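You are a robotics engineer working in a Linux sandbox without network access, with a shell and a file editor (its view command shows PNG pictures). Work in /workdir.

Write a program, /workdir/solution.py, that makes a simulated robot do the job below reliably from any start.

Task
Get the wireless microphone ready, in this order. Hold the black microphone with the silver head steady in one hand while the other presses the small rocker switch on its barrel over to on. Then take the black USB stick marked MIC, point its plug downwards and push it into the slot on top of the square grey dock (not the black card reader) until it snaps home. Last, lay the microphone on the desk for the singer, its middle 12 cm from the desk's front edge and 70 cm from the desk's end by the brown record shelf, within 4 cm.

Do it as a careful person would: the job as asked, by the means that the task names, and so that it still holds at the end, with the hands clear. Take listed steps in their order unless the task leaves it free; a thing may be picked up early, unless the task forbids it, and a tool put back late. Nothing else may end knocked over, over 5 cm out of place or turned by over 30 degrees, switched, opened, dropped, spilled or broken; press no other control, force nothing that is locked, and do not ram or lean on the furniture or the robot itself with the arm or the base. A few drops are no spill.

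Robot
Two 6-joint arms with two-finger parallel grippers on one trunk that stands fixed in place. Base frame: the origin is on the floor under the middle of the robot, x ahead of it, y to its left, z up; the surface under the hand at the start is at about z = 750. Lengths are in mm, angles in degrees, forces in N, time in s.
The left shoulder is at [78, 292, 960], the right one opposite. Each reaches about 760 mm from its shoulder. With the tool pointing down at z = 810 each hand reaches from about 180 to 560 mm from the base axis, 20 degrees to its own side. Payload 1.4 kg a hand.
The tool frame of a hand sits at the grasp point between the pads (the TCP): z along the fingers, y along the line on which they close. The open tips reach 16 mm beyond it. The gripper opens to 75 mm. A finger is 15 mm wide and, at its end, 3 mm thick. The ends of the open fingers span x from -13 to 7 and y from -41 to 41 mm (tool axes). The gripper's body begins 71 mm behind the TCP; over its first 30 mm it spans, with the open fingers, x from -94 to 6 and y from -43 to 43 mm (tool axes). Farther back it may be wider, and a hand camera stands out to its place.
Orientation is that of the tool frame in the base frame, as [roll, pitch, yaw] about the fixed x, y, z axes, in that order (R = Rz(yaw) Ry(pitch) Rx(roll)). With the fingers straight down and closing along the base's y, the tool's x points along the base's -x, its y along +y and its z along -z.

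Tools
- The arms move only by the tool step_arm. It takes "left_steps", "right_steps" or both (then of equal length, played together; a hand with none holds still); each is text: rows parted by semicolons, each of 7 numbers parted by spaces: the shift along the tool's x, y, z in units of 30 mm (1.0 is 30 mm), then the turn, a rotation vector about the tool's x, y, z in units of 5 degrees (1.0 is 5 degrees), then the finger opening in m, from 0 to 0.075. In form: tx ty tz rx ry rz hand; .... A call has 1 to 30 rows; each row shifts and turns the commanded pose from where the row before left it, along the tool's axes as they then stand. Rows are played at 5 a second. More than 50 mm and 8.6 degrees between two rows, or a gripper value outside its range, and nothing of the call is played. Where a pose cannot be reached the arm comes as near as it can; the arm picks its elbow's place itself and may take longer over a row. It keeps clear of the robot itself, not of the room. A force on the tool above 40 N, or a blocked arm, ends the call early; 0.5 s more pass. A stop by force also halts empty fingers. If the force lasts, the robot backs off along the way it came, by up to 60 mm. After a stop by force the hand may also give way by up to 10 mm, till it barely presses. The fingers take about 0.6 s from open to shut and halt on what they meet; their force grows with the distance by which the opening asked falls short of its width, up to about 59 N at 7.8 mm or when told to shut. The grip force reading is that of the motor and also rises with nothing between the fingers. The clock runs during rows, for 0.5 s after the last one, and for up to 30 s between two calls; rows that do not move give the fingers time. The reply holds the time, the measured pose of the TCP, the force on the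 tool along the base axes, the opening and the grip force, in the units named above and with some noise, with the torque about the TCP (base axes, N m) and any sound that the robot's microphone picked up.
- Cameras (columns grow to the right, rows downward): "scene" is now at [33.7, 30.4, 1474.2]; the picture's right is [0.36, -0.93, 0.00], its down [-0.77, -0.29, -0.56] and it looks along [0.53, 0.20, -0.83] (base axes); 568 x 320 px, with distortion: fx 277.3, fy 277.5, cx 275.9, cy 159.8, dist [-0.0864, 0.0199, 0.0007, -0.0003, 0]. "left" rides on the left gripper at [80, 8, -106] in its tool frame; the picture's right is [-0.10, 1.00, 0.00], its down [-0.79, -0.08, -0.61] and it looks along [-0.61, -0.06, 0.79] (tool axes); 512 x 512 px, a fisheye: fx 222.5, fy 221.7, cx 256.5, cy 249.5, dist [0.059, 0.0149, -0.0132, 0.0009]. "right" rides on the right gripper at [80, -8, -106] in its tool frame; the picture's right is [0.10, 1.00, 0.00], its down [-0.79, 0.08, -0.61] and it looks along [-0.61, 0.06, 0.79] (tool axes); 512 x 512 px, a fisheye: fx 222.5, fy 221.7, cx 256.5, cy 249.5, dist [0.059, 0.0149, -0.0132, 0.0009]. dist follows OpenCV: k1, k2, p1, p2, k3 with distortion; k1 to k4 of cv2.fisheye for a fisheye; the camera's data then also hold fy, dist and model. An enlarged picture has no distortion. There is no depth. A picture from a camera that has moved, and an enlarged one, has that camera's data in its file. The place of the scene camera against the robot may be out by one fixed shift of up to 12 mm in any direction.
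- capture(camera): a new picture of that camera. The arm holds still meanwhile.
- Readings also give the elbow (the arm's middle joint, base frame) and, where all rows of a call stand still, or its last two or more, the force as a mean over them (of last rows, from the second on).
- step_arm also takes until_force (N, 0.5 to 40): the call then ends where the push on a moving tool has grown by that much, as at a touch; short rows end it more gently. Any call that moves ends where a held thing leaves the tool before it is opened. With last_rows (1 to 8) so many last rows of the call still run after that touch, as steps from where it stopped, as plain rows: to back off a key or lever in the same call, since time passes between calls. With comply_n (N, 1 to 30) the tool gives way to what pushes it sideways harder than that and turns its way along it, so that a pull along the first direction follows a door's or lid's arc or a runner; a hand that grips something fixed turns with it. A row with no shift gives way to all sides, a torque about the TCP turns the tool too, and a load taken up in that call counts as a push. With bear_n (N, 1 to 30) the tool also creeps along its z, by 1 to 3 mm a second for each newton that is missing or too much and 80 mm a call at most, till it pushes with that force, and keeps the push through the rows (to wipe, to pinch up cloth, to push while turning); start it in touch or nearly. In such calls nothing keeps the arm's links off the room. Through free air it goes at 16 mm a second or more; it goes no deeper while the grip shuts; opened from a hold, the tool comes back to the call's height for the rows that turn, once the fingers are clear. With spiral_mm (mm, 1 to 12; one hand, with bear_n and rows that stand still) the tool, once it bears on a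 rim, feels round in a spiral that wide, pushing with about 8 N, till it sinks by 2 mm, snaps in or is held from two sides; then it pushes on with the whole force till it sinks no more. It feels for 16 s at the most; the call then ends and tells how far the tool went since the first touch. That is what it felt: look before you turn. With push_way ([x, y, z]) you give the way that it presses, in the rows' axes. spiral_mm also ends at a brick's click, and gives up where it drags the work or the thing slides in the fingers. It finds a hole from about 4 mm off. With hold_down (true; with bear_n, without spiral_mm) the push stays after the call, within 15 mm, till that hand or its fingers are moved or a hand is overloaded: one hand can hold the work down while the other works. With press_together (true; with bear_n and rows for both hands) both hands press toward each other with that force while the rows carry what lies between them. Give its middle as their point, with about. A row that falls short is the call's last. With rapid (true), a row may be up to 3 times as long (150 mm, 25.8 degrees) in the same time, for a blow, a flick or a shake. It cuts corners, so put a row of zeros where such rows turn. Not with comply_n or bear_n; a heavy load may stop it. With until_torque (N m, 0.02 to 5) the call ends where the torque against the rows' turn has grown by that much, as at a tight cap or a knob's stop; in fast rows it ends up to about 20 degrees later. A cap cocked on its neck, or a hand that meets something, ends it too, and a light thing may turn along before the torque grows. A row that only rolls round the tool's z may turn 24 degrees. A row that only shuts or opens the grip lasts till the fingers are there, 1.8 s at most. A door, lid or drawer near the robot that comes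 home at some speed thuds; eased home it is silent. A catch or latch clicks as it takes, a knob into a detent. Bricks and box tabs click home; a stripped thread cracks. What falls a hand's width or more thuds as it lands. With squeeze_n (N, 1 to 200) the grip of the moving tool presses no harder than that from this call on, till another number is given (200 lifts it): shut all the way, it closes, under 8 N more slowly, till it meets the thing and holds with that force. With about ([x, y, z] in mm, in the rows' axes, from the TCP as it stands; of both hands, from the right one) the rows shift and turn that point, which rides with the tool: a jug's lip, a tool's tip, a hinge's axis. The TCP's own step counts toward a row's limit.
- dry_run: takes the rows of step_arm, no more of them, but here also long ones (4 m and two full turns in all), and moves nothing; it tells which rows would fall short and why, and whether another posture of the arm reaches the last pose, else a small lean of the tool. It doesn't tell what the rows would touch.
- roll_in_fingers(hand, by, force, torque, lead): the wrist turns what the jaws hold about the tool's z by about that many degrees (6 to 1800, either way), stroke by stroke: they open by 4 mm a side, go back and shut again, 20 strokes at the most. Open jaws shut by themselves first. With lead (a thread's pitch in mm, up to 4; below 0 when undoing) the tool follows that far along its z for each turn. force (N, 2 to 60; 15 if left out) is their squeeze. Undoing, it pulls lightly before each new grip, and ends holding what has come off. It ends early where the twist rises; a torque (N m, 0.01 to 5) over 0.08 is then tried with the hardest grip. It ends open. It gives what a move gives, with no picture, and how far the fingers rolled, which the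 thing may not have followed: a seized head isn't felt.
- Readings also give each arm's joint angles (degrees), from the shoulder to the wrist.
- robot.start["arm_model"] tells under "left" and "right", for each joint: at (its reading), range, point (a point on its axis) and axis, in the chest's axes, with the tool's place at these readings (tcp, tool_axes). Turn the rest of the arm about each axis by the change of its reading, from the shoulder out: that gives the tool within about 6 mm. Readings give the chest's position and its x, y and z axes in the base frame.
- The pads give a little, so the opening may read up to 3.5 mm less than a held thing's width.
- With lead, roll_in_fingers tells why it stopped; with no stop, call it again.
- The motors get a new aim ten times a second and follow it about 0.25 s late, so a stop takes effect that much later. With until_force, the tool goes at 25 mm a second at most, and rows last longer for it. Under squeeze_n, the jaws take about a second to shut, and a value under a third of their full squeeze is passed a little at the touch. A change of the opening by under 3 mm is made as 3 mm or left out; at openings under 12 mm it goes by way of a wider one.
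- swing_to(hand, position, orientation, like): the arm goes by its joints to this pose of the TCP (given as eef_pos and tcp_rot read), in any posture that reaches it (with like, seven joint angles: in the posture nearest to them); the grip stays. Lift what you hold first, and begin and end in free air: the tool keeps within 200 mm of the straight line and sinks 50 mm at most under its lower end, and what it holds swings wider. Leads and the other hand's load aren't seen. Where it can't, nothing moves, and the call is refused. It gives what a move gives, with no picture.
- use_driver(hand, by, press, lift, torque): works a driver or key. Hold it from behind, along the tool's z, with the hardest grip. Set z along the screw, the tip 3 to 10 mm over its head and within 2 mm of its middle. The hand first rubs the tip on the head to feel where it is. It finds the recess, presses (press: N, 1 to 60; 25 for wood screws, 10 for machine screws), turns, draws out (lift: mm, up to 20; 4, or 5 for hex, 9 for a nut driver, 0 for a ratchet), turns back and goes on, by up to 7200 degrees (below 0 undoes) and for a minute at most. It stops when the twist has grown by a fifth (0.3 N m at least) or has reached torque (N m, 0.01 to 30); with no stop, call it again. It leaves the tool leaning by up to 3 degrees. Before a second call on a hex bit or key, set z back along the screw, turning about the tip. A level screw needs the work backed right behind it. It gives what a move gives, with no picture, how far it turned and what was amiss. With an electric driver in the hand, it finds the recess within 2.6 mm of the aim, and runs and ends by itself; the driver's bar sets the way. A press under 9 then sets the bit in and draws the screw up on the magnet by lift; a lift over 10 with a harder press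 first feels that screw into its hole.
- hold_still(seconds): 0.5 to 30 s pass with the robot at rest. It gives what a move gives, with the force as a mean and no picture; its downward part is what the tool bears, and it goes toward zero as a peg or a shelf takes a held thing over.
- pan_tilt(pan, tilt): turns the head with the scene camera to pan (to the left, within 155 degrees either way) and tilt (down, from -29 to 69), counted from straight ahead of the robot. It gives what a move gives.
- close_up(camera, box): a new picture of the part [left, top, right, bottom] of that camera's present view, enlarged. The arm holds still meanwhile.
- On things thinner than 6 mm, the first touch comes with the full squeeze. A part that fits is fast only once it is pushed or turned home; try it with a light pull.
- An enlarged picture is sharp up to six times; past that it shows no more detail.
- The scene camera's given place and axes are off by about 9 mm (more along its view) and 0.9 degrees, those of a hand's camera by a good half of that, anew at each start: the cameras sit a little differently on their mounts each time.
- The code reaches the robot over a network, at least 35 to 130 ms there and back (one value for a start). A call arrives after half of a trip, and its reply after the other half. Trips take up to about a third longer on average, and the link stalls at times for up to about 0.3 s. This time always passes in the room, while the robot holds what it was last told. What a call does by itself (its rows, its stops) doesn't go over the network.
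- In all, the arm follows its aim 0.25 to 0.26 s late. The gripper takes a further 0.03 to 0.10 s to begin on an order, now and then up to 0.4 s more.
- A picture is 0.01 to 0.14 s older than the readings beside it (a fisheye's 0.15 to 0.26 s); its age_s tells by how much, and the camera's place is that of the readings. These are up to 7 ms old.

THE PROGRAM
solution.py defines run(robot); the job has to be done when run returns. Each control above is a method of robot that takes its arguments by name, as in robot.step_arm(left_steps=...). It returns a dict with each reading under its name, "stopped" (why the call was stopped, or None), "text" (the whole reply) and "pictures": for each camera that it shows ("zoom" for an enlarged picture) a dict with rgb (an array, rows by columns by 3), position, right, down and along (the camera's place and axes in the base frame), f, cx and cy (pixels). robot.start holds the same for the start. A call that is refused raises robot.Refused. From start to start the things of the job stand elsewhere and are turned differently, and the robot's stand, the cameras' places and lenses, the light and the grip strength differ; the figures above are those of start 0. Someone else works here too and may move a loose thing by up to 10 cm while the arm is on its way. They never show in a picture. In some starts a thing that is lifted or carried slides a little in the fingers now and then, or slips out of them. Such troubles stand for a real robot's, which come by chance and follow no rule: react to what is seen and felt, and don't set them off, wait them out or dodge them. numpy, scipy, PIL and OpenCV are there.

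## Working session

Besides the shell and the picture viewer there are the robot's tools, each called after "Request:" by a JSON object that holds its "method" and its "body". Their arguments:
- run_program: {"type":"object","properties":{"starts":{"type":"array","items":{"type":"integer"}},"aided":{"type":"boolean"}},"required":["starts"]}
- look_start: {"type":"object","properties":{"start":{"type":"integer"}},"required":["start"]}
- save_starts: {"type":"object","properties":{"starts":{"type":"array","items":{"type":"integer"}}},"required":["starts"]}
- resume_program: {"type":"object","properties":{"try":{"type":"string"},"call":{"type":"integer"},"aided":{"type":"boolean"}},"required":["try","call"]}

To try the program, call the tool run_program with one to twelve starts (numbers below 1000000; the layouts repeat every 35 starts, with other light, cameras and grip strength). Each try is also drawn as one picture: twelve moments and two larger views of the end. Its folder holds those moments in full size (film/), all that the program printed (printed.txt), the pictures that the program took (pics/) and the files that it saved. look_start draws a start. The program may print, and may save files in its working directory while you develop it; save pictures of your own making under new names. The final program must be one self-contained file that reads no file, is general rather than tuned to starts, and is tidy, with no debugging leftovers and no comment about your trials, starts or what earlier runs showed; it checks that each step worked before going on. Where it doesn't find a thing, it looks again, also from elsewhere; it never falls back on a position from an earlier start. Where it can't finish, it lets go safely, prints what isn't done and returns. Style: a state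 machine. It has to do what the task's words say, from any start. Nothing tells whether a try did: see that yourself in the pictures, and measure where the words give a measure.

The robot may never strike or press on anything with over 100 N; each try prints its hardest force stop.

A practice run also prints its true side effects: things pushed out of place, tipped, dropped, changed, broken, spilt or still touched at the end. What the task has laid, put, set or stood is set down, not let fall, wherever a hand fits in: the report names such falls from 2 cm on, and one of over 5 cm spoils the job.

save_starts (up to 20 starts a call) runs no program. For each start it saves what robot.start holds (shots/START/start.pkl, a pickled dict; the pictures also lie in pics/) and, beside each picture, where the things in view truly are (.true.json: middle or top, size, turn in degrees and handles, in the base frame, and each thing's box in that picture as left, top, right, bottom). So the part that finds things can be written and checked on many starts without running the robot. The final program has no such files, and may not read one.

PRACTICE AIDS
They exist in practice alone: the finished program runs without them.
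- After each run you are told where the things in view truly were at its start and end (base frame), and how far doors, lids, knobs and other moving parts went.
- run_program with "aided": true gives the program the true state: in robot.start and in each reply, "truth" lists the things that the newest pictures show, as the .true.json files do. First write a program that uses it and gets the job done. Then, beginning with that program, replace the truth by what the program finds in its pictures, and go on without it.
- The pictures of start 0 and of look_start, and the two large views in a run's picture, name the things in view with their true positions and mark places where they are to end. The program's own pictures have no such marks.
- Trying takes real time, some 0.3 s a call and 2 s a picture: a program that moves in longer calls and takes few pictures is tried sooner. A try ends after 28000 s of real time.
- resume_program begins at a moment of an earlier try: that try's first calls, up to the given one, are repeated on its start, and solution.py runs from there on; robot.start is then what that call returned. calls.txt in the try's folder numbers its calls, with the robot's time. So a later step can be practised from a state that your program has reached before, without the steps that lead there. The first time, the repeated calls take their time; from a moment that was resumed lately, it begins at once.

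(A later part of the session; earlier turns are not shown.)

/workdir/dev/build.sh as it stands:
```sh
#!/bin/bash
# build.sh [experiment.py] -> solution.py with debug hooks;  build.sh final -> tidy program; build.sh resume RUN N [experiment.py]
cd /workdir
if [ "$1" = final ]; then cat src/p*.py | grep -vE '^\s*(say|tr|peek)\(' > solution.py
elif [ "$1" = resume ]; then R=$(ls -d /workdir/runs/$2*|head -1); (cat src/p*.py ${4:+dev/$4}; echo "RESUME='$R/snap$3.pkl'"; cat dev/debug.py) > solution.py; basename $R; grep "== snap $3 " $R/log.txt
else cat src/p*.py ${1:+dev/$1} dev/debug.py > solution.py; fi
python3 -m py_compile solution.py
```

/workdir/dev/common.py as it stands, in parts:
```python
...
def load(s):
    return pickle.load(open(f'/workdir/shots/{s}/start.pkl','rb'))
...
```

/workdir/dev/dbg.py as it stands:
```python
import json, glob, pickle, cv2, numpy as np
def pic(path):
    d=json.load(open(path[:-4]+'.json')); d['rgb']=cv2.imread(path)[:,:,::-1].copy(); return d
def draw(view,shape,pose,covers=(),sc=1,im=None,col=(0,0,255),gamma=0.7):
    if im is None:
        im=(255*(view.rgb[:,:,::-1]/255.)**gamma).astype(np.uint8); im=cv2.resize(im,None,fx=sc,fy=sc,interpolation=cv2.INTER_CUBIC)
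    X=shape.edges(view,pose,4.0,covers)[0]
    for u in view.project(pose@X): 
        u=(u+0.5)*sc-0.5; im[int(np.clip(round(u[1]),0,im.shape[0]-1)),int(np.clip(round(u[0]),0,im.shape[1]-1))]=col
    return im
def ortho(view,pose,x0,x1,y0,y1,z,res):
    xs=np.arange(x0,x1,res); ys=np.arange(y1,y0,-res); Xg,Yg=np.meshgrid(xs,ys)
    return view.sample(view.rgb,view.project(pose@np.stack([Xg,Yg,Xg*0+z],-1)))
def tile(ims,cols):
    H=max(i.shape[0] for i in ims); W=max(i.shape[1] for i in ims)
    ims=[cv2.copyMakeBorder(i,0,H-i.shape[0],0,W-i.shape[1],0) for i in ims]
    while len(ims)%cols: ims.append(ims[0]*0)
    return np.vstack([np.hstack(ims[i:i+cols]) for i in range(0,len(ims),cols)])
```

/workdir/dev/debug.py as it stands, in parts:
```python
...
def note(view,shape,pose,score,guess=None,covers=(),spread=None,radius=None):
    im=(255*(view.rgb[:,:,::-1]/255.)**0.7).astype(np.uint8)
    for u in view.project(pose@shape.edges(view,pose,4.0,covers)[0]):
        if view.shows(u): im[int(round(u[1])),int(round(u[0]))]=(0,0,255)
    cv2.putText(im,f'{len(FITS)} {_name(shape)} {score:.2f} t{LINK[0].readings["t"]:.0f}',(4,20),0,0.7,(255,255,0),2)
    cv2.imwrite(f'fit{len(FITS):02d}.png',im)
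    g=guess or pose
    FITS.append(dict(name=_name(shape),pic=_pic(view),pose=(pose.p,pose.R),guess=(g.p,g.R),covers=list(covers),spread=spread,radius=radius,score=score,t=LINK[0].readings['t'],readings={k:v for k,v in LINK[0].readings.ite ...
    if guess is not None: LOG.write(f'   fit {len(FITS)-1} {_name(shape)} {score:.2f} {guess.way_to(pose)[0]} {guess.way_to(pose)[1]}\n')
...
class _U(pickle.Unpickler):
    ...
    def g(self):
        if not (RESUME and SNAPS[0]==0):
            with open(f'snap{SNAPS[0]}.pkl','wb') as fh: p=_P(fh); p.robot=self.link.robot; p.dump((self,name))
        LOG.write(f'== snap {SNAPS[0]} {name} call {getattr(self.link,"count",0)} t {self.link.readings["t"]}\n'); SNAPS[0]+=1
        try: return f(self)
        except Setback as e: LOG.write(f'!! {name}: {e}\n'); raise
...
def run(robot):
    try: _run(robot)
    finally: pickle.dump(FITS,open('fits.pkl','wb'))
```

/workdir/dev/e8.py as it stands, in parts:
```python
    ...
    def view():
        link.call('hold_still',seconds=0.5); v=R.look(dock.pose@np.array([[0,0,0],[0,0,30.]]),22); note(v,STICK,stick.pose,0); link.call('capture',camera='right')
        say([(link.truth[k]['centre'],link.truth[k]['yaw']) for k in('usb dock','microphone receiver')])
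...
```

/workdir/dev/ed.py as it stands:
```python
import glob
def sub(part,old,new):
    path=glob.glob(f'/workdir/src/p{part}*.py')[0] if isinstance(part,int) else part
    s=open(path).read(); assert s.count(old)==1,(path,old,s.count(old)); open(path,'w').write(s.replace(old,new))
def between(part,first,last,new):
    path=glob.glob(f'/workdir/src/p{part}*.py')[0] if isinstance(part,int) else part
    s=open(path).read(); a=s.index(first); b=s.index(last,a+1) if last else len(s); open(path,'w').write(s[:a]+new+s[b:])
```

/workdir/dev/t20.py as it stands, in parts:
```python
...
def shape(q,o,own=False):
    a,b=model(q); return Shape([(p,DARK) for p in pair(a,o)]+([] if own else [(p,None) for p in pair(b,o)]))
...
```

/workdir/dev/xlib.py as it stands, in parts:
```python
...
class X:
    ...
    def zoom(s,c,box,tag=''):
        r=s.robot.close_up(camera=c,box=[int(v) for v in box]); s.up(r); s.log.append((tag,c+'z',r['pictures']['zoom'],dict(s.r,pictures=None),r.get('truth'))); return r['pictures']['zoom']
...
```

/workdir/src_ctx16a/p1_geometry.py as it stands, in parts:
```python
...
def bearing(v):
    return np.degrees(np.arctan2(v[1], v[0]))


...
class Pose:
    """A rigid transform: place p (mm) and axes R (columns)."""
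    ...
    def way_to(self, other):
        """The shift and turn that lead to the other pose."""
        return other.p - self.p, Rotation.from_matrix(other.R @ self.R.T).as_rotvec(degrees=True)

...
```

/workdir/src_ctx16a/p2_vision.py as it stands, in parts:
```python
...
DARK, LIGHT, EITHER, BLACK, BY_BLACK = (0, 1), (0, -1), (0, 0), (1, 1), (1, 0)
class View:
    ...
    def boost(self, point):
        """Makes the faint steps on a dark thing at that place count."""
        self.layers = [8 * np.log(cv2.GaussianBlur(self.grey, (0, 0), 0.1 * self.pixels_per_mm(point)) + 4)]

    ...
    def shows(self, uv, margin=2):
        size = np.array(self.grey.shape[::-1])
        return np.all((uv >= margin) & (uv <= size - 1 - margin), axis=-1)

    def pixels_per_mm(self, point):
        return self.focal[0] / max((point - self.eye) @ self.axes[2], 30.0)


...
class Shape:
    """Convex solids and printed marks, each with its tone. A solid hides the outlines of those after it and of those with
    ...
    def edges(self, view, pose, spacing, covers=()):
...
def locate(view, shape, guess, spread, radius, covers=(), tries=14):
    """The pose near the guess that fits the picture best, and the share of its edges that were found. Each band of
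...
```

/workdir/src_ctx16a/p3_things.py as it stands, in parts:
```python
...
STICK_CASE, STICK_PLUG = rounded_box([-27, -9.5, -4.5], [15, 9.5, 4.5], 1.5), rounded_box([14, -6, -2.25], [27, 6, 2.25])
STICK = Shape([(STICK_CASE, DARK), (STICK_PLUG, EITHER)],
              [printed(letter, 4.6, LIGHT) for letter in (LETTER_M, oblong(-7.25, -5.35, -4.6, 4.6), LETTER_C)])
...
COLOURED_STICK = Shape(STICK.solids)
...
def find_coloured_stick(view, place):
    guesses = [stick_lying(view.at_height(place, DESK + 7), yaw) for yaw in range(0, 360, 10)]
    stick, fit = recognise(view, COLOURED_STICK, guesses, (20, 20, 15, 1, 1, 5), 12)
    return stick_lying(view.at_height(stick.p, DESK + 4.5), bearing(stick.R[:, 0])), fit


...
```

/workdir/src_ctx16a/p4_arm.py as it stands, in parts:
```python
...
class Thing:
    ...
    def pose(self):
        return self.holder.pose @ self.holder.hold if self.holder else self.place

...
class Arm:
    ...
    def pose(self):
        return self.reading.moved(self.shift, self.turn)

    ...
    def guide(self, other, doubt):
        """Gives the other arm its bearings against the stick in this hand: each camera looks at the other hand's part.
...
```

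View /workdir/runs/095_start212/film.png

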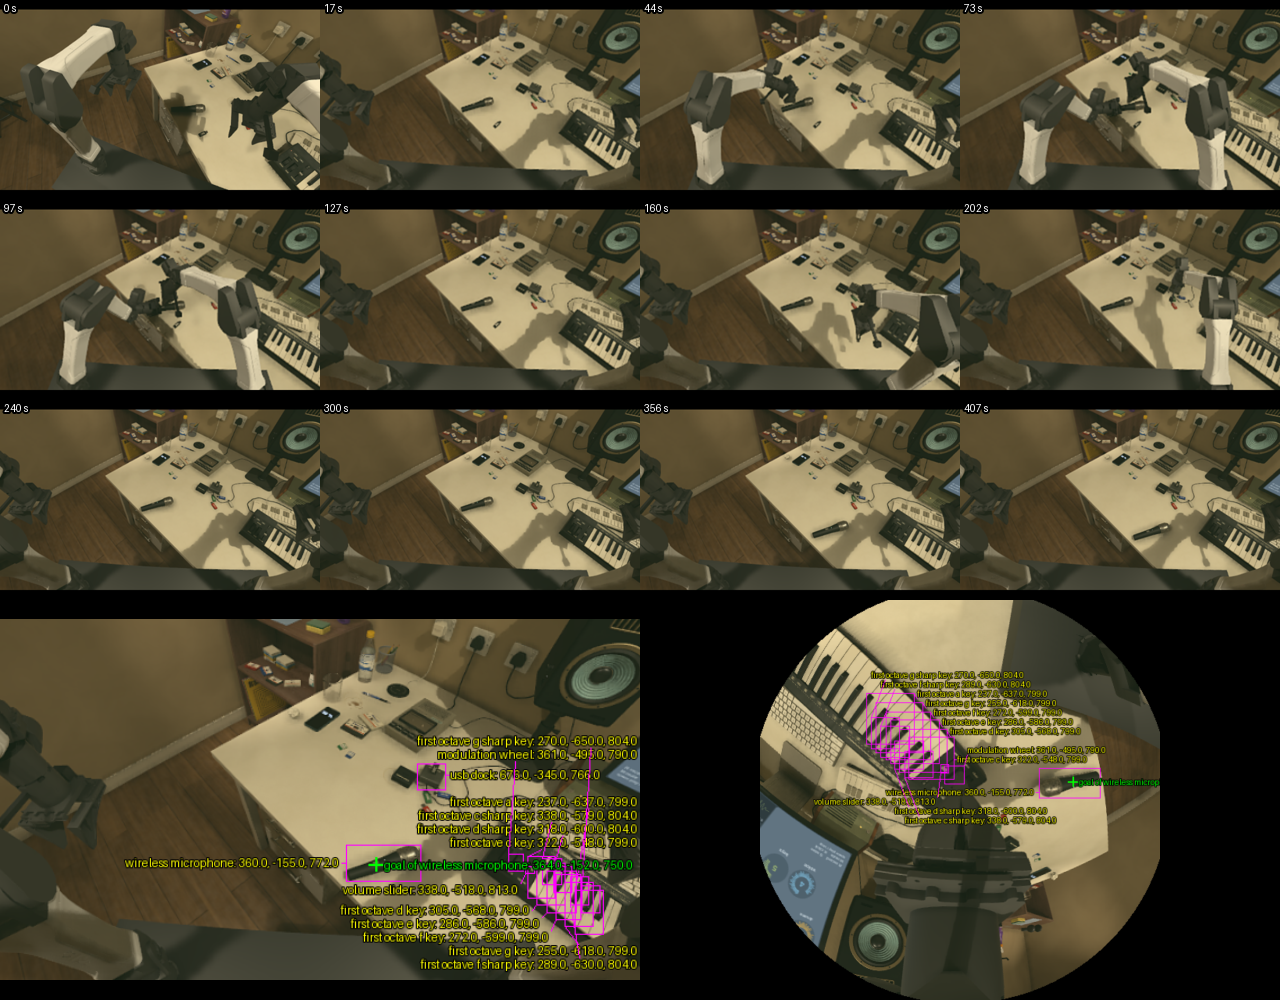

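```bash
cd /workdir; ls runs/095_start212/pics/*zoom.png | head -8 | tr '\n' ' '; python3 - <<'EOF'
import cv2,glob,sys,numpy as np
sys.path.insert(0,'dev')
from dbg import tile
R='runs/095_start212/'
z=sorted(glob.glob(R+'pics/*zoom.png'))
ims=[cv2.imread(z[4]),cv2.imread(R+'pics/166_zoom.png'),cv2.imread(R+'pics/202_zoom.png')]+[cv2.imread(R+f'fit{k}.png') for k in (29,32,35)]
ims=[cv2.resize(i,(420,420*i.shape[0]//i.shape[1])) for i in ims]
ims=[cv2.copyMakeBorder(i,0,420-i.shape[0],0,0,cv2.BORDER_CONSTANT) for i in ims]
cv2.imwrite('dev/v.png',tile(ims,3))
EOF
sed -n 200,216p runs/095_start212/log.txt | cut -c1-200
```

```text
runs/095_start212/pics/010_zoom.png runs/095_start212/pics/011_zoom.png runs/095_start212/pics/012_zoom.png runs/095_start212/pics/013_zoom.png runs/095_start212/pics/014_zoom.png runs/095_start212/pics/015_zoom.png runs/095_start212/pics/020_zoom.png runs/095_start212/pics/025_zoom.png # goal [ 356.3 -169.2  750. ]
== snap 20 lay_back call 152 t 239.5
# lay back green stick [-190, -190, 7, 15, 20, 16, -152, -190, -190, -190, -190, -190]
# travel right 0 20 [166, 60]
153 247.4 r n20  [580.0, -335.2, 839.8] [-179.7, 39.8, -174.4] F[-1.1, -0.7, 1.2] o31.9/0.1 
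   fit 30 stick 0.67 [-9.  10.4 14.9] [-0.1 -1.1 -1.9]
156 250.8 r n5  [569.8, -323.3, 809.3] [-179.6, 40.9, -176.1] F[0.5, -1.3, 1.9] o31.9/0.1 
   fit 31 stick 0.37 [-1.9  1.1 -2.5] [ 0.  -0.  -0.1]
   fit 32 stick 0.72 [-10.3  -0.6   0.9] [0.3 5.4 1.1]
159 253.9 r n4  [563.2, -324.1, 798.2] [179.5, 35.7, -175.7] F[-4.8, 1.5, 0.3] o31.9/0.1 
160 256.5 r n10  [563.3, -324.5, 773.3] [179.2, 35.7, -175.6] F[-0.6, 0.3, 1.6] o31.9/0.3 
161 257.8 r n3  [563.4, -323.7, 773.8] [179.2, 35.7, -175.5] F[-0.3, 0.4, -0.3] o31.9/0.0 
# touch -8.8
162 258.9 r n2  [563.9, -324.6, 773.8] [179.2, 35.9, -175.6] F[0.6, 1.1, 0.8] o31.9/0.0 
# touched [17.5 -9.8 -7.8] [-0.2 -4.3  0.8] [-0.6 -0.1  0. ]
163 260.7 r n5  [565.0, -324.6, 774.1] [179.3, 36.2, -175.5] F[1.3, 0.7, 0.2] o0.0/39.1 
!! lay_back: the right hand has missed the green stick
```

View /workdir/dev/v.png

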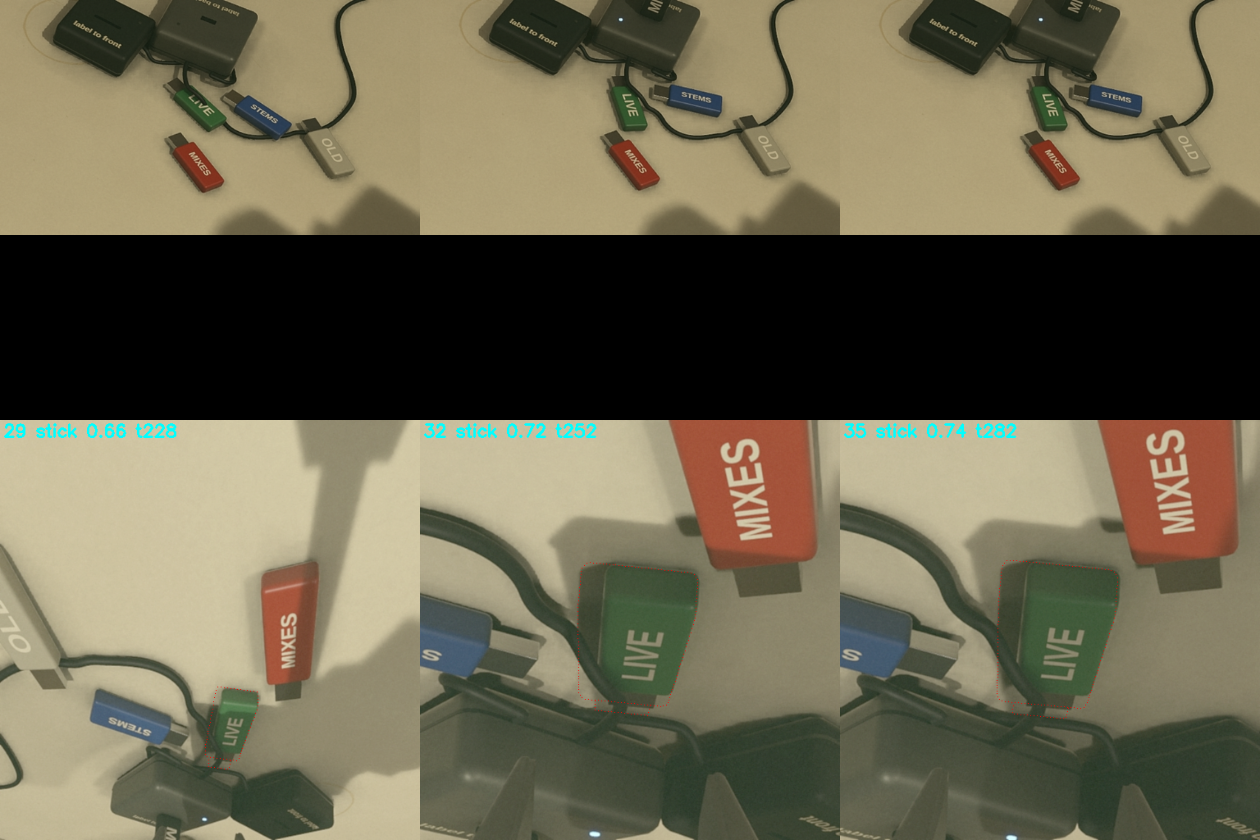

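```bash
cd /workdir; cat > /tmp/ed1.py <<'EOF'
from ed import sub
sub(2,'''    def project(self, points):
''','''    def favour_colour(self):
        """Makes what is coloured stand out in the place of what is black."""
        tint = tint_of(self.rgb)
        self.layers = self.level, cv2.GaussianBlur(-6 * np.linalg.norm(tint - np.median(tint, axis=(0, 1)), axis=2), (0, 0), 1)

    def project(self, points):
''')
sub(2,'''class View:
''','''def tint_of(rgb):
    logs = np.log(rgb + np.float32(10))
    return logs - logs.mean(axis=2, keepdims=True)


class View:
''')
sub(3,'''light, tint = rgb.max(axis=2), np.log(rgb + 10) - np.log(rgb + 10).mean(axis=2, keepdims=True)''','''light, tint = rgb.max(axis=2), tint_of(rgb)''')
sub(3,'''COLOURED_STICK = Shape(STICK.solids)''','''COLOURED_STICK = Shape([(STICK_CASE, BLACK), (STICK_PLUG, EITHER)])''')
sub(3,'''def find_coloured_stick(view, place):
''','''def find_coloured_stick(view, place):
    view.favour_colour()
''')
sub(4,'''            view.boost(thing.pose.p)
''','''            view.boost(thing.pose.p)
        if shape is COLOURED_STICK:
            view.favour_colour()
''')
EOF
cd dev; PYTHONPATH=. python3 /tmp/ed1.py; cd ..; cat dev/dbg.py | head -40; cat src/p*.py | grep -vE '^\s*(say|tr|peek)\(' > /tmp/sol.py; cat > /tmp/t1.py <<'EOF'
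import sys,pickle,json,glob
sys.path[:0]=['/tmp','/workdir/dev']
from sol import *
from dbg import tile
np.set_printoptions(precision=1,suppress=True)
ims=[]
def draw(view,pose,score,covers=()):
    im=view.rgb[:,:,::-1].copy()
    for u in view.project(pose@COLOURED_STICK.edges(view,pose,3.0,covers)[0]):
        if view.shows(u): cv2.circle(im,(int(round(u[0])),int(round(u[1]))),1,(255,0,255),-1)
    c=view.project(pose.p); 
    r=int(view.pixels_per_mm(pose.p)*45); im=cv2.getRectSubPix(im,(2*r,2*r),(float(c[0]),float(c[1]))); im=cv2.resize(im,(250,250))
    cv2.putText(im,f'{score:.2f}',(4,20),0,0.7,(255,255,0),2); ims.append(im)
R='/workdir/runs/095_start212/'
F=pickle.load(open(R+'fits.pkl','rb'))
for k in range(29,36):
    f=F[k]; v=View(f['pic']); v.favour_colour(); g=Pose(*f['guess'])
    p,s=locate(v,COLOURED_STICK,g,f['spread'],f['radius'],f['covers']); print(k,round(s,2),*g.way_to(p),'was',round(f['score'],2),*g.way_to(Pose(*f['pose']))); draw(v,p,s,f['covers'])
for names,places in ((('013','014','015'),((532,-331),(589,-346),(586,-397))),(('165','166','167'),((532,-331),(586,-334),(613,-382)))):
    for n,pl in zip(names,places):
        j=json.load(open(R+f'pics/{n}_zoom.json')); j['rgb']=cv2.imread(R+f'pics/{n}_zoom.png')[:,:,::-1].copy()
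        j={k:(np.array(x) if isinstance(x,list) else x) for k,x in j.items()}
        v=View(j); p,s=find_coloured_stick(v,np.array([*pl,750.])); print(n,round(s,2),p.p,round(bearing(p.R[:,0]))); draw(v,p,s)
cv2.imwrite('/workdir/dev/v.png',tile(ims,5))
EOF
export OMP_NUM_THREADS=1 OPENBLAS_NUM_THREADS=1; python3 /tmp/t1.py
```

```text
import json, glob, pickle, cv2, numpy as np
def pic(path):
    d=json.load(open(path[:-4]+'.json')); d['rgb']=cv2.imread(path)[:,:,::-1].copy(); return d
def draw(view,shape,pose,covers=(),sc=1,im=None,col=(0,0,255),gamma=0.7):
    if im is None:
        im=(255*(view.rgb[:,:,::-1]/255.)**gamma).astype(np.uint8); im=cv2.resize(im,None,fx=sc,fy=sc,interpolation=cv2.INTER_CUBIC)
    X=shape.edges(view,pose,4.0,covers)[0]
    for u in view.project(pose@X): 
        u=(u+0.5)*sc-0.5; im[int(np.clip(round(u[1]),0,im.shape[0]-1)),int(np.clip(round(u[0]),0,im.shape[1]-1))]=col
    return im
def ortho(view,pose,x0,x1,y0,y1,z,res):
    xs=np.arange(x0,x1,res); ys=np.arange(y1,y0,-res); Xg,Yg=np.meshgrid(xs,ys)
    return view.sample(view.rgb,view.project(pose@np.stack([Xg,Yg,Xg*0+z],-1)))
def tile(ims,cols):
    H=max(i.shape[0] for i in ims); W=max(i.shape[1] for i in ims)
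    ims=[cv2.copyMakeBorder(i,0,H-i.shape[0],0,W-i.shape[1],0) for i in ims]
    while len(ims)%cols: ims.append(ims[0]*0)
    return np.vstack([np.hstack(ims[i:i+cols]) for i in range(0,len(ims),cols)])
29 0.83 [12.3 17.8 -3.9] [ 0.6 -1.4 -1.6] was 0.66 [-8.3 10.8 14.5] [ 0.1 -1.2 -1.9]
30 0.82 [11.2 17.4 -3.4] [ 0.1 -1.1 -1.4] was 0.67 [-9.  10.4 14.9] [-0.1 -1.1 -1.9]
31 0.41 [-1.6  1.  -2.7] [ 0.1 -0.1  0. ] was 0.37 [-1.9  1.1 -2.5] [ 0.  -0.  -0.1]
32 0.6 [ 2.4  2.5 -7.2] [0.3 4.3 1. ] was 0.72 [-10.3  -0.6   0.9] [0.3 5.4 1.1]
33 0.73 [ 6.5 15.7  0.6] [-0.2  0.7 -0.9] was 0.67 [-10.4   9.5  16.6] [ 0.  -0.6 -1.5]
34 0.44 [-2.5  1.  -2.3] [ 0.  -0.2 -0. ] was 0.59 [-2.2  1.4 -3.5] [ 0.  -0.  -0.1]
35 0.57 [ 1.2  2.5 -6.9] [0.1 4.5 0.9] was 0.74 [-9.6 -0.3  0.6] [0.1 4.7 1.1]
013 0.99 [ 542.5 -323.8  754.5] 25
014 0.91 [ 601.1 -335.5  754.5] 33
015 0.98 [ 594.1 -384.6  754.5] 48
165 0.99 [ 542.5 -323.8  754.5] 25
166 0.87 [ 599.7 -333.1  754.5] 2
167 0.97 [ 605.7 -383.1  754.5] 74
```

View /workdir/dev/v.png

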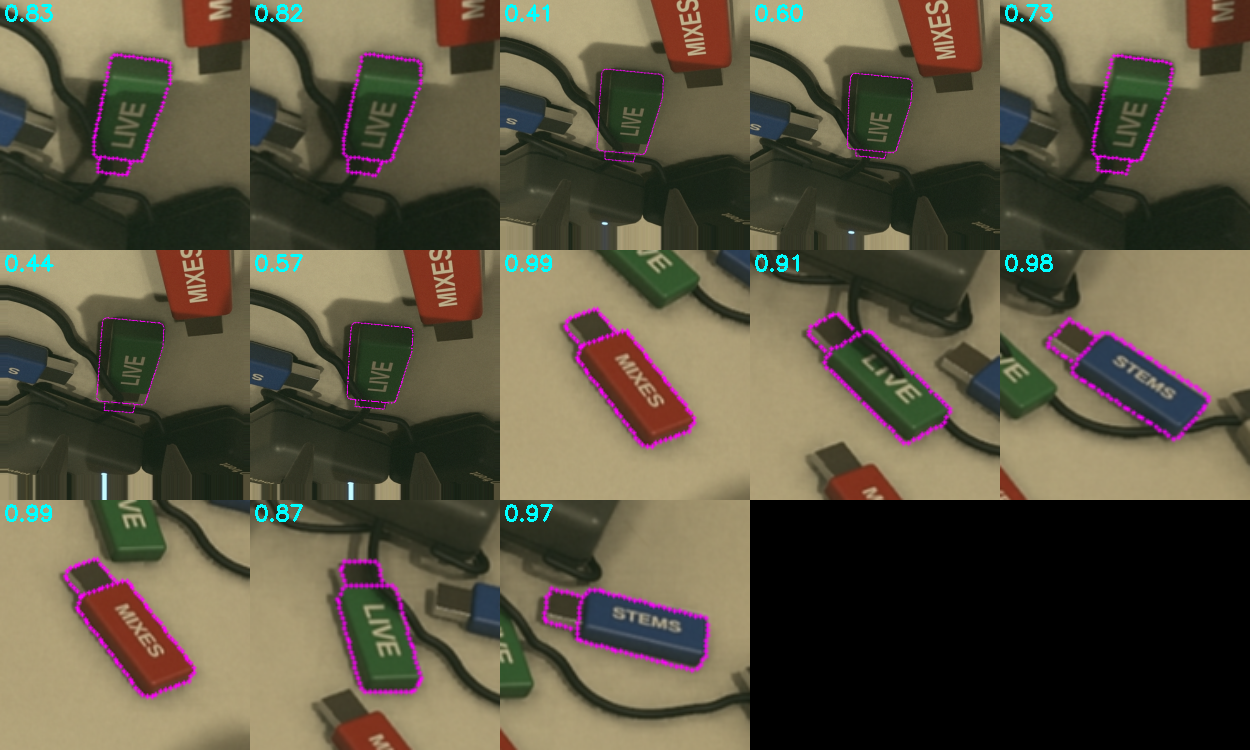

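```bash
cd /workdir; dev/build.sh
```

```text
(no output)
```

Request:
{"method": "run_program", "body": {"starts": [212,247,178,179,180,181,182,183,184,185,186,187]}}

```text
start 212: the program ran to its end; ended at 379 s after 222 calls; force stops 0; side effects: none; picture: runs/096_start212/film.png
truly, at the start (base frame, mm): wireless microphone middle [522.0, 30.0, 772.0], turned -135.0 degrees; usb dock middle [673.0, -339.0, 766.0], turned 60.0 degrees; microphone receiver middle [410.0, -85.0, 754.0], turned -135.0 degrees; usb stick middle [545.0, -310.0, 754.0], turned -65.0 degrees; pitch wheel middle [382.0, -474.0, 790.0], turned to -0.0 degrees (shut -40.0, open 40.0); modulation wheel middle [361.0, -495.0, 790.0], turned to -0.0 degrees (shut 0.0, open 80.0); volume slider middle [338.0, -518.0, 813.0], slid to 22.0 (shut 0.0, open 44.0); octave down button middle [425.0, -515.0, 807.0], slid to -0.0 (shut 0.0, open 2.0); usb stick middle [604.0, -322.0, 755.0], turned -56.0 degrees
truly, at the end (base frame, mm): wireless microphone middle [359.0, -155.0, 772.0], turned -137.0 degrees; microphone switch middle [354.0, -133.0, 787.0], turned to 10.0 degrees (shut -10.0, open 10.0); usb dock middle [681.0, -349.0, 766.0], turned 49.0 degrees; desk front top [138.0, -421.0, 750.0], turned -135.0 degrees; volume slider middle [338.0, -518.0, 813.0], slid to 22.0 (shut 0.0, open 44.0); first octave d key middle [305.0, -568.0, 799.0], turned to -0.0 degrees (shut 0.0, open 3.0); first octave e key middle [286.0, -586.0, 799.0], turned to -0.0 degrees (shut 0.0, open 3.0); first octave c key middle [322.0, -548.0, 799.0], turned to -0.0 degrees (shut 0.0, open 3.0); first octave f key middle [272.0, -599.0, 799.0], turned to -0.0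 degrees (shut 0.0, open 3.0); first octave g key middle [255.0, -618.0, 799.0], turned to -0.0 degrees (shut 0.0, open 3.0); first octave d sharp key middle [318.0, -600.0, 804.0], turned to -0.0 degrees (shut 0.0, open 3.0); first octave c sharp key middle [338.0, -579.0, 804.0], turned to -0.0 degrees (shut 0.0, open 3.0); first octave f sharp key middle [289.0, -630.0, 804.0], turned to -0.0 degrees (shut 0.0, open 3.0); first octave a key middle [237.0, -637.0, 799.0], turned to -0.0 degrees (shut 0.0, open 3.0); modulation wheel middle [361.0, -495.0, 790.0], turned to -0.0 degrees (shut 0.0, open 80.0); first octave g sharp key middle [270.0, -650.0, 804.0], turned to -0.0 degrees (shut 0.0, open 3.0)
truly, parts that move: pitch wheel turns from -40 (shut) to 40 (open) degrees: -0 at the start, -0 to -0 on the way, -0 at the end; modulation wheel turns from 0 (shut) to 80 (open) degrees: -0 at the start, -0 to -0 on the way, -0 at the end; volume slider slides from 0 (shut) to 44 (open) mm: 22 at the start, 22 to 22 on the way, 22 at the end; octave down button slides from 0 (shut) to 2 (open) mm: -0 at the start, -0 to -0 on the way, -0 at the end; first octave d key turns from 0 (shut) to 3 (open) degrees: -0 at the start, -0 to -0 on the way, -0 at the end; first octave e key turns from 0 (shut) to 3 (open) degrees: -0 at the start, -0 to -0 on the way, -0 at the end; first octave c key turns from 0 (shut) to 3 (open) degrees: -0 at the start, -0 to -0 on the way, -0 at the end; first octave f key turns from 0 (shut) to 3 (open) degrees: -0 at the start, -0 to -0 on the way, -0 at the end
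done: switch the microphone on
done: plug the MIC stick into the dock
done: lay the microphone at the singer's place

start 247: the program ran to its end; ended at 390 s after 246 calls; force stops 0; side effects: card reader tipped; usb dock was pushed out of place; stick green was pushed out of place; picture: runs/096_start247/film.png
truly, at the start (base frame, mm): wireless microphone middle [522.0, 30.0, 772.0], turned -135.0 degrees; usb dock middle [673.0, -339.0, 766.0], turned 60.0 degrees; microphone receiver middle [410.0, -85.0, 754.0], turned -135.0 degrees; pitch wheel middle [382.0, -474.0, 790.0], turned to -0.0 degrees (shut -40.0, open 40.0); usb stick middle [545.0, -310.0, 754.0], turned -65.0 degrees; modulation wheel middle [361.0, -495.0, 790.0], turned to -0.0 degrees (shut 0.0, open 80.0); volume slider middle [338.0, -518.0, 813.0], slid to 22.0 (shut 0.0, open 44.0); octave down button middle [425.0, -515.0, 807.0], slid to -0.0 (shut 0.0, open 2.0); usb stick middle [604.0, -322.0, 755.0], turned -56.0 degrees; octave up button middle [405.0, -537.0, 807.0], slid to -0.0 (shut 0.0, open 2.0); first octave c key middle [322.0, -548.0, 799.0], turned to -0.0 degrees (shut 0.0, open 3.0)
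truly, at the end (base frame, mm): wireless microphone middle [374.0, -138.0, 772.0], turned -136.0 degrees; microphone switch middle [369.0, -115.0, 787.0], turned to 10.0 degrees (shut -10.0, open 10.0); usb dock middle [372.0, -582.0, 830.0], turned -132.0 degrees; desk front top [138.0, -421.0, 750.0], turned -135.0 degrees; microphone receiver middle [373.0, -580.0, 859.0], turned -132.0 degrees; volume slider middle [338.0, -517.0, 813.0], slid to 21.6 (shut 0.0, open 44.0); first octave d key middle [305.0, -568.0, 799.0], turned to -0.0 degrees (shut 0.0, open 3.0); first octave e key middle [286.0, -586.0, 799.0], turned to -0.0 degrees (shut 0.0, open 3.0); first octave c key middle [322.0, -548.0, 799.0], turned to -0.0 degrees (shut 0.0, open 3.0); first octave f key middle [272.0, -599.0, 799.0], turned to -0.0 degrees (shut 0.0, open 3.0); first octave g key middle [255.0, -618.0, 799.0], turned to -0.0 degrees (shut 0.0, open 3.0); first octave d sharp key middle [318.0, -600.0, 804.0], turned to -0.0 degrees (shut 0.0, open 3.0); first octave c sharp key middle [338.0, -579.0, 804.0], turned to -0.0 degrees (shut 0.0, open 3.0); first octave f sharp key middle [289.0, -630.0, 804.0], turned to -0.0 degrees (shut 0.0, open 3.0); first octave a key middle [237.0, -637.0, 799.0], turned to -0.0 degrees (shut 0.0, open 3.0); modulation wheel middle [361.0, -495.0, 790.0], turned to 0.1 degrees (shut 0.0, open 80.0)
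truly, parts that move: pitch wheel turns from -40 (shut) to 40 (open) degrees: -0 at the start, -0 to 0.2 on the way, 0.2 at the end; modulation wheel turns from 0 (shut) to 80 (open) degrees: -0 at the start, -0 to 0.1 on the way, 0.1 at the end; volume slider slides from 0 (shut) to 44 (open) mm: 22 at the start, 21.6 to 22 on the way, 21.6 at the end; octave down button slides from 0 (shut) to 2 (open) mm: -0 at the start, -0 to -0 on the way, -0 at the end; octave up button slides from 0 (shut) to 2 (open) mm: -0 at the start, -0 to -0 on the way, -0 at the end; first octave c key turns from 0 (shut) to 3 (open) degrees: -0 at the start, -0 to -0 on the way, -0 at the end; first octave d key turns from 0 (shut) to 3 (open) degrees: -0 at the start, -0 to -0 on the way, -0 at the end; first octave e key turns from 0 (shut) to 3 (open) degrees: -0 at the start, -0 to -0 on the way, -0 at the end
lay_back: a move fell short: stopped in row 9 (right hand): the arm was blocked; the commanded pose is now the measured one
done: switch the microphone on
done: plug the MIC stick into the dock
done: lay the microphone at the singer's place

start 178: the program ran to its end; ended at 379 s after 239 calls; force stops 0; side effects: none; picture: runs/096_start178/film.png
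truly, at the start (base frame, mm): wireless microphone middle [522.0, 101.0, 772.0], turned -135.0 degrees; microphone switch middle [516.0, 124.0, 787.0], turned to -10.0 degrees (shut -10.0, open 10.0); usb dock middle [522.0, -137.0, 764.0], turned -49.0 degrees; pitch wheel middle [382.0, -403.0, 790.0], turned to -0.0 degrees (shut -40.0, open 40.0); modulation wheel middle [361.0, -425.0, 790.0], turned to -0.0 degrees (shut 0.0, open 80.0); octave down button middle [425.0, -445.0, 807.0], slid to -0.0 (shut 0.0, open 2.0); volume slider middle [338.0, -447.0, 813.0], slid to 22.0 (shut 0.0, open 44.0); octave up button middle [405.0, -466.0, 807.0], slid to -0.0 (shut 0.0, open 2.0); usb stick middle [545.0, -240.0, 754.0], turned -65.0 degrees; midi keyboard power switch middle [382.0, -489.0, 808.0], turned to 10.0 degrees (shut -10.0, open 10.0); first octave c key middle [322.0, -477.0, 799.0], turned to -0.0 degrees (shut 0.0, open 3.0); usb stick middle [561.0, -351.0, 754.0], turned -73.0 degrees; usb stick middle [582.0, -306.0, 754.0], turned -35.0 degrees; usb stick middle [585.0, -259.0, 754.0], turned -57.0 degrees; first octave c sharp key middle [338.0, -508.0, 804.0], turned to -0.0 degrees (shut 0.0, open 3.0); first octave d key middle [305.0, -497.0, 799.0], turned to -0.0 degrees (shut 0.0, open 3.0)
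truly, at the end (base frame, mm): wireless microphone middle [380.0, -71.0, 772.0], turned -136.0 degrees; microphone switch middle [375.0, -48.0, 787.0], turned to 10.0 degrees (shut -10.0, open 10.0); usb dock middle [515.0, -136.0, 764.0], turned -49.0 degrees; first octave f key middle [272.0, -528.0, 799.0], turned to -0.0 degrees (shut 0.0, open 3.0); first octave g key middle [255.0, -547.0, 799.0], turned to -0.0 degrees (shut 0.0, open 3.0); first octave e key middle [286.0, -515.0, 799.0], turned to -0.0 degrees (shut 0.0, open 3.0); first octave a key middle [237.0, -566.0, 799.0], turned to -0.0 degrees (shut 0.0, open 3.0); first octave f sharp key middle [289.0, -559.0, 804.0], turned to -0.0 degrees (shut 0.0, open 3.0); first octave g sharp key middle [270.0, -579.0, 804.0], turned to -0.0 degrees (shut 0.0, open 3.0); first octave d key middle [305.0, -497.0, 799.0], turned to -0.0 degrees (shut 0.0, open 3.0); first octave d sharp key middle [318.0, -529.0, 804.0], turned to -0.0 degrees (shut 0.0, open 3.0); first octave b key middle [219.0, -584.0, 799.0], turned to -0.0 degrees (shut 0.0, open 3.0); first octave a sharp key middle [251.0, -599.0, 804.0], turned to -0.0 degrees (shut 0.0, open 3.0); volume slider middle [338.0, -447.0, 813.0], slid to 22.0 (shut 0.0, open 44.0); first octave c key middle [322.0, -477.0, 799.0], turned to -0.0 degrees (shut 0.0, open 3.0); first octave c sharp key middle [338.0, -508.0, 804.0], turned to -0.0 degrees (shut 0.0, open 3.0)
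truly, parts that move: microphone switch turns from -10 (shut) to 10 (open) degrees: -10 at the start, -10 to 10 on the way, 10 at the end; pitch wheel turns from -40 (shut) to 40 (open) degrees: -0 at the start, -0 to -0 on the way, -0 at the end; modulation wheel turns from 0 (shut) to 80 (open) degrees: -0 at the start, -0 to -0 on the way, -0 at the end; octave down button slides from 0 (shut) to 2 (open) mm: -0 at the start, -0 to -0 on the way, -0 at the end; volume slider slides from 0 (shut) to 44 (open) mm: 22 at the start, 22 to 22 on the way, 22 at the end; octave up button slides from 0 (shut) to 2 (open) mm: -0 at the start, -0 to -0 on the way, -0 at the end; midi keyboard power switch turns from -10 (shut) to 10 (open) degrees: 10 at the start, 10 to 10 on the way, 10 at the end; first octave c key turns from 0 (shut) to 3 (open) degrees: -0 at the start, -0 to -0 on the way, -0 at the end
done: switch the microphone on
done: plug the MIC stick into the dock
done: lay the microphone at the singer's place

start 179: the program ran to its end; ended at 391 s after 239 calls; force stops 0; side effects: none; picture: runs/096_start179/film.png
truly, at the start (base frame, mm): wireless microphone middle [557.0, 137.0, 772.0], turned -135.0 degrees; microphone switch middle [552.0, 159.0, 787.0], turned to -10.0 degrees (shut -10.0, open 10.0); usb dock middle [635.0, -47.0, 767.0], turned 106.0 degrees; desk front top [173.0, -315.0, 750.0], turned -135.0 degrees; pitch wheel middle [417.0, -368.0, 790.0], turned to -0.0 degrees (shut -40.0, open 40.0); modulation wheel middle [396.0, -389.0, 790.0], turned to -0.0 degrees (shut 0.0, open 80.0); volume slider middle [374.0, -412.0, 813.0], slid to 22.0 (shut 0.0, open 44.0); octave down button middle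 [461.0, -409.0, 807.0], slid to -0.0 (shut 0.0, open 2.0); octave up button middle [440.0, -431.0, 807.0], slid to -0.0 (shut 0.0, open 2.0); first octave c key middle [358.0, -442.0, 799.0], turned to -0.0 degrees (shut 0.0, open 3.0); midi keyboard power switch middle [418.0, -454.0, 808.0], turned to 10.0 degrees (shut -10.0, open 10.0); first octave d key middle [341.0, -462.0, 799.0], turned to -0.0 degrees (shut 0.0, open 3.0); first octave c sharp key middle [373.0, -473.0, 804.0], turned to -0.0 degrees (shut 0.0, open 3.0); first octave e key middle [322.0, -480.0, 799.0], turned to -0.0 degrees (shut 0.0, open 3.0); first octave d sharp key middle [353.0, -494.0, 804.0], turned to -0.0 degrees (shut 0.0, open 3.0); first octave f key middle [307.0, -493.0, 799.0], turned to -0.0 degrees (shut 0.0, open 3.0)
truly, at the end (base frame, mm): wireless microphone middle [400.0, -55.0, 772.0], turned -134.0 degrees; microphone switch middle [394.0, -32.0, 788.0], turned to 10.0 degrees (shut -10.0, open 10.0); usb dock middle [638.0, -51.0, 767.0], turned 104.0 degrees; desk front top [173.0, -315.0, 750.0], turned -135.0 degrees; first octave b key middle [254.0, -548.0, 799.0], turned to -0.0 degrees (shut 0.0, open 3.0); first octave a key middle [273.0, -531.0, 799.0], turned to -0.0 degrees (shut 0.0, open 3.0); second octave c key middle [242.0, -563.0, 799.0], turned to -0.0 degrees (shut 0.0, open 3.0); first octave g key middle [291.0, -512.0, 799.0], turned to -0.0 degrees (shut 0.0, open 3.0); first octave a sharp key middle [286.0, -564.0, 804.0], turned to -0.0 degrees (shut 0.0, open 3.0); second octave d key middle [224.0, -583.0, 799.0], turned to -0.0 degrees (shut 0.0, open 3.0); first octave g sharp key middle [305.0, -544.0, 804.0], turned to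 -0.0 degrees (shut 0.0, open 3.0); second octave c sharp key middle [257.0, -594.0, 804.0], turned to -0.0 degrees (shut 0.0, open 3.0); first octave f key middle [307.0, -493.0, 799.0], turned to -0.0 degrees (shut 0.0, open 3.0); first octave f sharp key middle [324.0, -524.0, 804.0], turned to -0.0 degrees (shut 0.0, open 3.0); second octave e key middle [205.0, -601.0, 799.0], turned to -0.0 degrees (shut 0.0, open 3.0); second octave d sharp key middle [237.0, -615.0, 804.0], turned to -0.0 degrees (shut 0.0, open 3.0)
truly, parts that move: microphone switch turns from -10 (shut) to 10 (open) degrees: -10 at the start, -10 to 10 on the way, 10 at the end; pitch wheel turns from -40 (shut) to 40 (open) degrees: -0 at the start, -0 to -0 on the way, -0 at the end; modulation wheel turns from 0 (shut) to 80 (open) degrees: -0 at the start, -0 to -0 on the way, -0 at the end; volume slider slides from 0 (shut) to 44 (open) mm: 22 at the start, 22 to 22 on the way, 22 at the end; octave down button slides from 0 (shut) to 2 (open) mm: -0 at the start, -0 to -0 on the way, -0 at the end; octave up button slides from 0 (shut) to 2 (open) mm: -0 at the start, -0 to -0 on the way, -0 at the end; first octave c key turns from 0 (shut) to 3 (open) degrees: -0 at the start, -0 to -0 on the way, -0 at the end; midi keyboard power switch turns from -10 (shut) to 10 (open) degrees: 10 at the start, 10 to 10 on the way, 10 at the end
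take_mic: a move fell short: stopped in row 8 (left hand): the held thing left the tool; the commanded pose is now the measured one
done: switch the microphone on
done: plug the MIC stick into the dock
done: lay the microphone at the singer's place

start 180: the program ran to its end; ended at 307 s after 201 calls; force stops 0; side effects: none; picture: runs/096_start180/film.png
truly, at the start (base frame, mm): wireless microphone middle [522.0, 101.0, 772.0], turned -135.0 degrees; usb dock middle [586.0, -74.0, 766.0], turned 178.0 degrees; microphone receiver middle [410.0, -14.0, 754.0], turned -135.0 degrees; pitch wheel middle [382.0, -403.0, 790.0], turned to -0.0 degrees (shut -40.0, open 40.0); volume slider middle [338.0, -447.0, 813.0], slid to 22.0 (shut 0.0, open 44.0); modulation wheel middle [361.0, -425.0, 790.0], turned to -0.0 degrees (shut 0.0, open 80.0); usb stick middle [545.0, -240.0, 754.0], turned -65.0 degrees; octave down button middle [425.0, -445.0, 807.0], slid to -0.0 (shut 0.0, open 2.0); first octave c key middle [322.0, -477.0, 799.0], turned to -0.0 degrees (shut 0.0, open 3.0); octave up button middle [405.0, -466.0, 807.0], slid to -0.0 (shut 0.0, open 2.0)
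truly, at the end (base frame, mm): wireless microphone middle [360.0, -87.0, 772.0], turned -135.0 degrees; microphone switch middle [355.0, -65.0, 787.0], turned to 10.0 degrees (shut -10.0, open 10.0); usb dock middle [587.0, -78.0, 766.0], turned 174.0 degrees; first octave f key middle [272.0, -528.0, 799.0], turned to -0.0 degrees (shut 0.0, open 3.0); first octave g key middle [255.0, -547.0, 799.0], turned to -0.0 degrees (shut 0.0, open 3.0); first octave e key middle [286.0, -515.0, 799.0], turned to -0.0 degrees (shut 0.0, open 3.0); first octave a key middle [237.0, -566.0, 799.0], turned to -0.0 degrees (shut 0.0, open 3.0); first octave f sharp key middle [289.0, -559.0, 804.0], turned to -0.0 degrees (shut 0.0, open 3.0); first octave d key middle [305.0, -497.0, 799.0], turned to -0.0 degrees (shut 0.0, open 3.0); first octave g sharp key middle [270.0, -579.0, 804.0], turned to -0.0 degrees (shut 0.0, open 3.0); first octave d sharp key middle [318.0, -529.0, 804.0], turned to -0.0 degrees (shut 0.0, open 3.0); first octave b key middle [219.0, -584.0, 799.0], turned to -0.0 degrees (shut 0.0, open 3.0); volume slider middle [338.0, -447.0, 813.0], slid to 22.0 (shut 0.0, open 44.0); first octave a sharp key middle [251.0, -599.0, 804.0], turned to -0.0 degrees (shut 0.0, open 3.0); first octave c key middle [322.0, -477.0, 799.0], turned to -0.0 degrees (shut 0.0, open 3.0); first octave c sharp key middle [338.0, -508.0, 804.0], turned to -0.0 degrees (shut 0.0, open 3.0)
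truly, parts that move: pitch wheel turns from -40 (shut) to 40 (open) degrees: -0 at the start, -0 to -0 on the way, -0 at the end; volume slider slides from 0 (shut) to 44 (open) mm: 22 at the start, 22 to 22 on the way, 22 at the end; modulation wheel turns from 0 (shut) to 80 (open) degrees: -0 at the start, -0 to -0 on the way, -0 at the end; octave down button slides from 0 (shut) to 2 (open) mm: -0 at the start, -0 to -0 on the way, -0 at the end; first octave c key turns from 0 (shut) to 3 (open) degrees: -0 at the start, -0 to -0 on the way, -0 at the end; octave up button slides from 0 (shut) to 2 (open) mm: -0 at the start, -0 to -0 on the way, -0 at the end; first octave f key turns from 0 (shut) to 3 (open) degrees: -0 at the start, -0 to -0 on the way, -0 at the end; first octave g key turns from 0 (shut) to 3 (open) degrees: -0 at the start, -0 to -0 on the way, -0 at the end
done: switch the microphone on
done: plug the MIC stick into the dock
done: lay the microphone at the singer's place

start 181: the program ran to its end; ended at 516 s after 328 calls; force stops 0; side effects: none; picture: runs/096_start181/film.png
truly, at the start (base frame, mm): wireless microphone middle [487.0, 137.0, 772.0], turned -135.0 degrees; microphone switch middle [481.0, 159.0, 787.0], turned to -10.0 degrees (shut -10.0, open 10.0); usb dock middle [523.0, -62.0, 764.0], turned -132.0 degrees; pitch wheel middle [347.0, -368.0, 790.0], turned to -0.0 degrees (shut -40.0, open 40.0); octave down button middle [390.0, -409.0, 807.0], slid to -0.0 (shut 0.0, open 2.0); modulation wheel middle [326.0, -389.0, 790.0], turned to -0.0 degrees (shut 0.0, open 80.0); octave up button middle [369.0, -431.0, 807.0], slid to -0.0 (shut 0.0, open 2.0); volume slider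 middle [303.0, -412.0, 813.0], slid to 22.0 (shut 0.0, open 44.0); midi keyboard power switch middle [347.0, -454.0, 808.0], turned to 10.0 degrees (shut -10.0, open 10.0); usb stick middle [526.0, -316.0, 754.0], turned -73.0 degrees; usb stick middle [510.0, -204.0, 754.0], turned -65.0 degrees; first octave c key middle [287.0, -442.0, 799.0], turned to -0.0 degrees (shut 0.0, open 3.0); usb stick middle [546.0, -270.0, 754.0], turned -35.0 degrees; usb stick middle [550.0, -224.0, 754.0], turned -57.0 degrees; first octave c sharp key middle [302.0, -473.0, 804.0], turned to -0.0 degrees (shut 0.0, open 3.0); first octave d key middle [270.0, -462.0, 799.0], turned to -0.0 degrees (shut 0.0, open 3.0)
truly, at the end (base frame, mm): wireless microphone middle [343.0, -38.0, 772.0], turned -116.0 degrees; microphone switch middle [331.0, -19.0, 787.0], turned to 10.0 degrees (shut -10.0, open 10.0); usb dock middle [523.0, -56.0, 764.0], turned -134.0 degrees; first octave f sharp key middle [253.0, -524.0, 804.0], turned to -0.0 degrees (shut 0.0, open 3.0); first octave g sharp key middle [234.0, -544.0, 804.0], turned to -0.0 degrees (shut 0.0, open 3.0); first octave g key middle [220.0, -512.0, 799.0], turned to -0.0 degrees (shut 0.0, open 3.0); first octave f key middle [236.0, -493.0, 799.0], turned to -0.0 degrees (shut 0.0, open 3.0); first octave a key middle [202.0, -531.0, 799.0], turned to -0.0 degrees (shut 0.0, open 3.0); first octave a sharp key middle [215.0, -564.0, 804.0], turned to -0.0 degrees (shut 0.0, open 3.0); first octave e key middle [251.0, -480.0, 799.0], turned to -0.0 degrees (shut 0.0, open 3.0); first octave d sharp key middle [282.0, -494.0, 804.0], turned to -0.0 degrees (shut 0.0, open 3.0); first octave b key middle [183.0,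 -548.0, 799.0], turned to -0.0 degrees (shut 0.0, open 3.0); first octave d key middle [270.0, -462.0, 799.0], turned to -0.0 degrees (shut 0.0, open 3.0); first octave c sharp key middle [302.0, -473.0, 804.0], turned to -0.0 degrees (shut 0.0, open 3.0); second octave c key middle [171.0, -563.0, 799.0], turned to -0.0 degrees (shut 0.0, open 3.0); second octave c sharp key middle [186.0, -594.0, 804.0], turned to -0.0 degrees (shut 0.0, open 3.0)
truly, parts that move: microphone switch turns from -10 (shut) to 10 (open) degrees: -10 at the start, -10 to 10 on the way, 10 at the end; pitch wheel turns from -40 (shut) to 40 (open) degrees: -0 at the start, -0 to -0 on the way, -0 at the end; octave down button slides from 0 (shut) to 2 (open) mm: -0 at the start, -0 to -0 on the way, -0 at the end; modulation wheel turns from 0 (shut) to 80 (open) degrees: -0 at the start, -0 to -0 on the way, -0 at the end; octave up button slides from 0 (shut) to 2 (open) mm: -0 at the start, -0 to -0 on the way, -0 at the end; volume slider slides from 0 (shut) to 44 (open) mm: 22 at the start, 22 to 22 on the way, 22 at the end; midi keyboard power switch turns from -10 (shut) to 10 (open) degrees: 10 at the start, 10 to 10 on the way, 10 at the end; first octave c key turns from 0 (shut) to 3 (open) degrees: -0 at the start, -0 to -0 on the way, -0 at the end
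offer_mic: a move fell short: stopped in row 12 (left hand): the held thing left the tool; the commanded pose is now the measured one
done: switch the microphone on
done: plug the MIC stick into the dock
done: lay the microphone at the singer's place

start 182: the program ran to its end; ended at 360 s after 227 calls; force stops 0; side effects: none; picture: runs/096_start182/film.png
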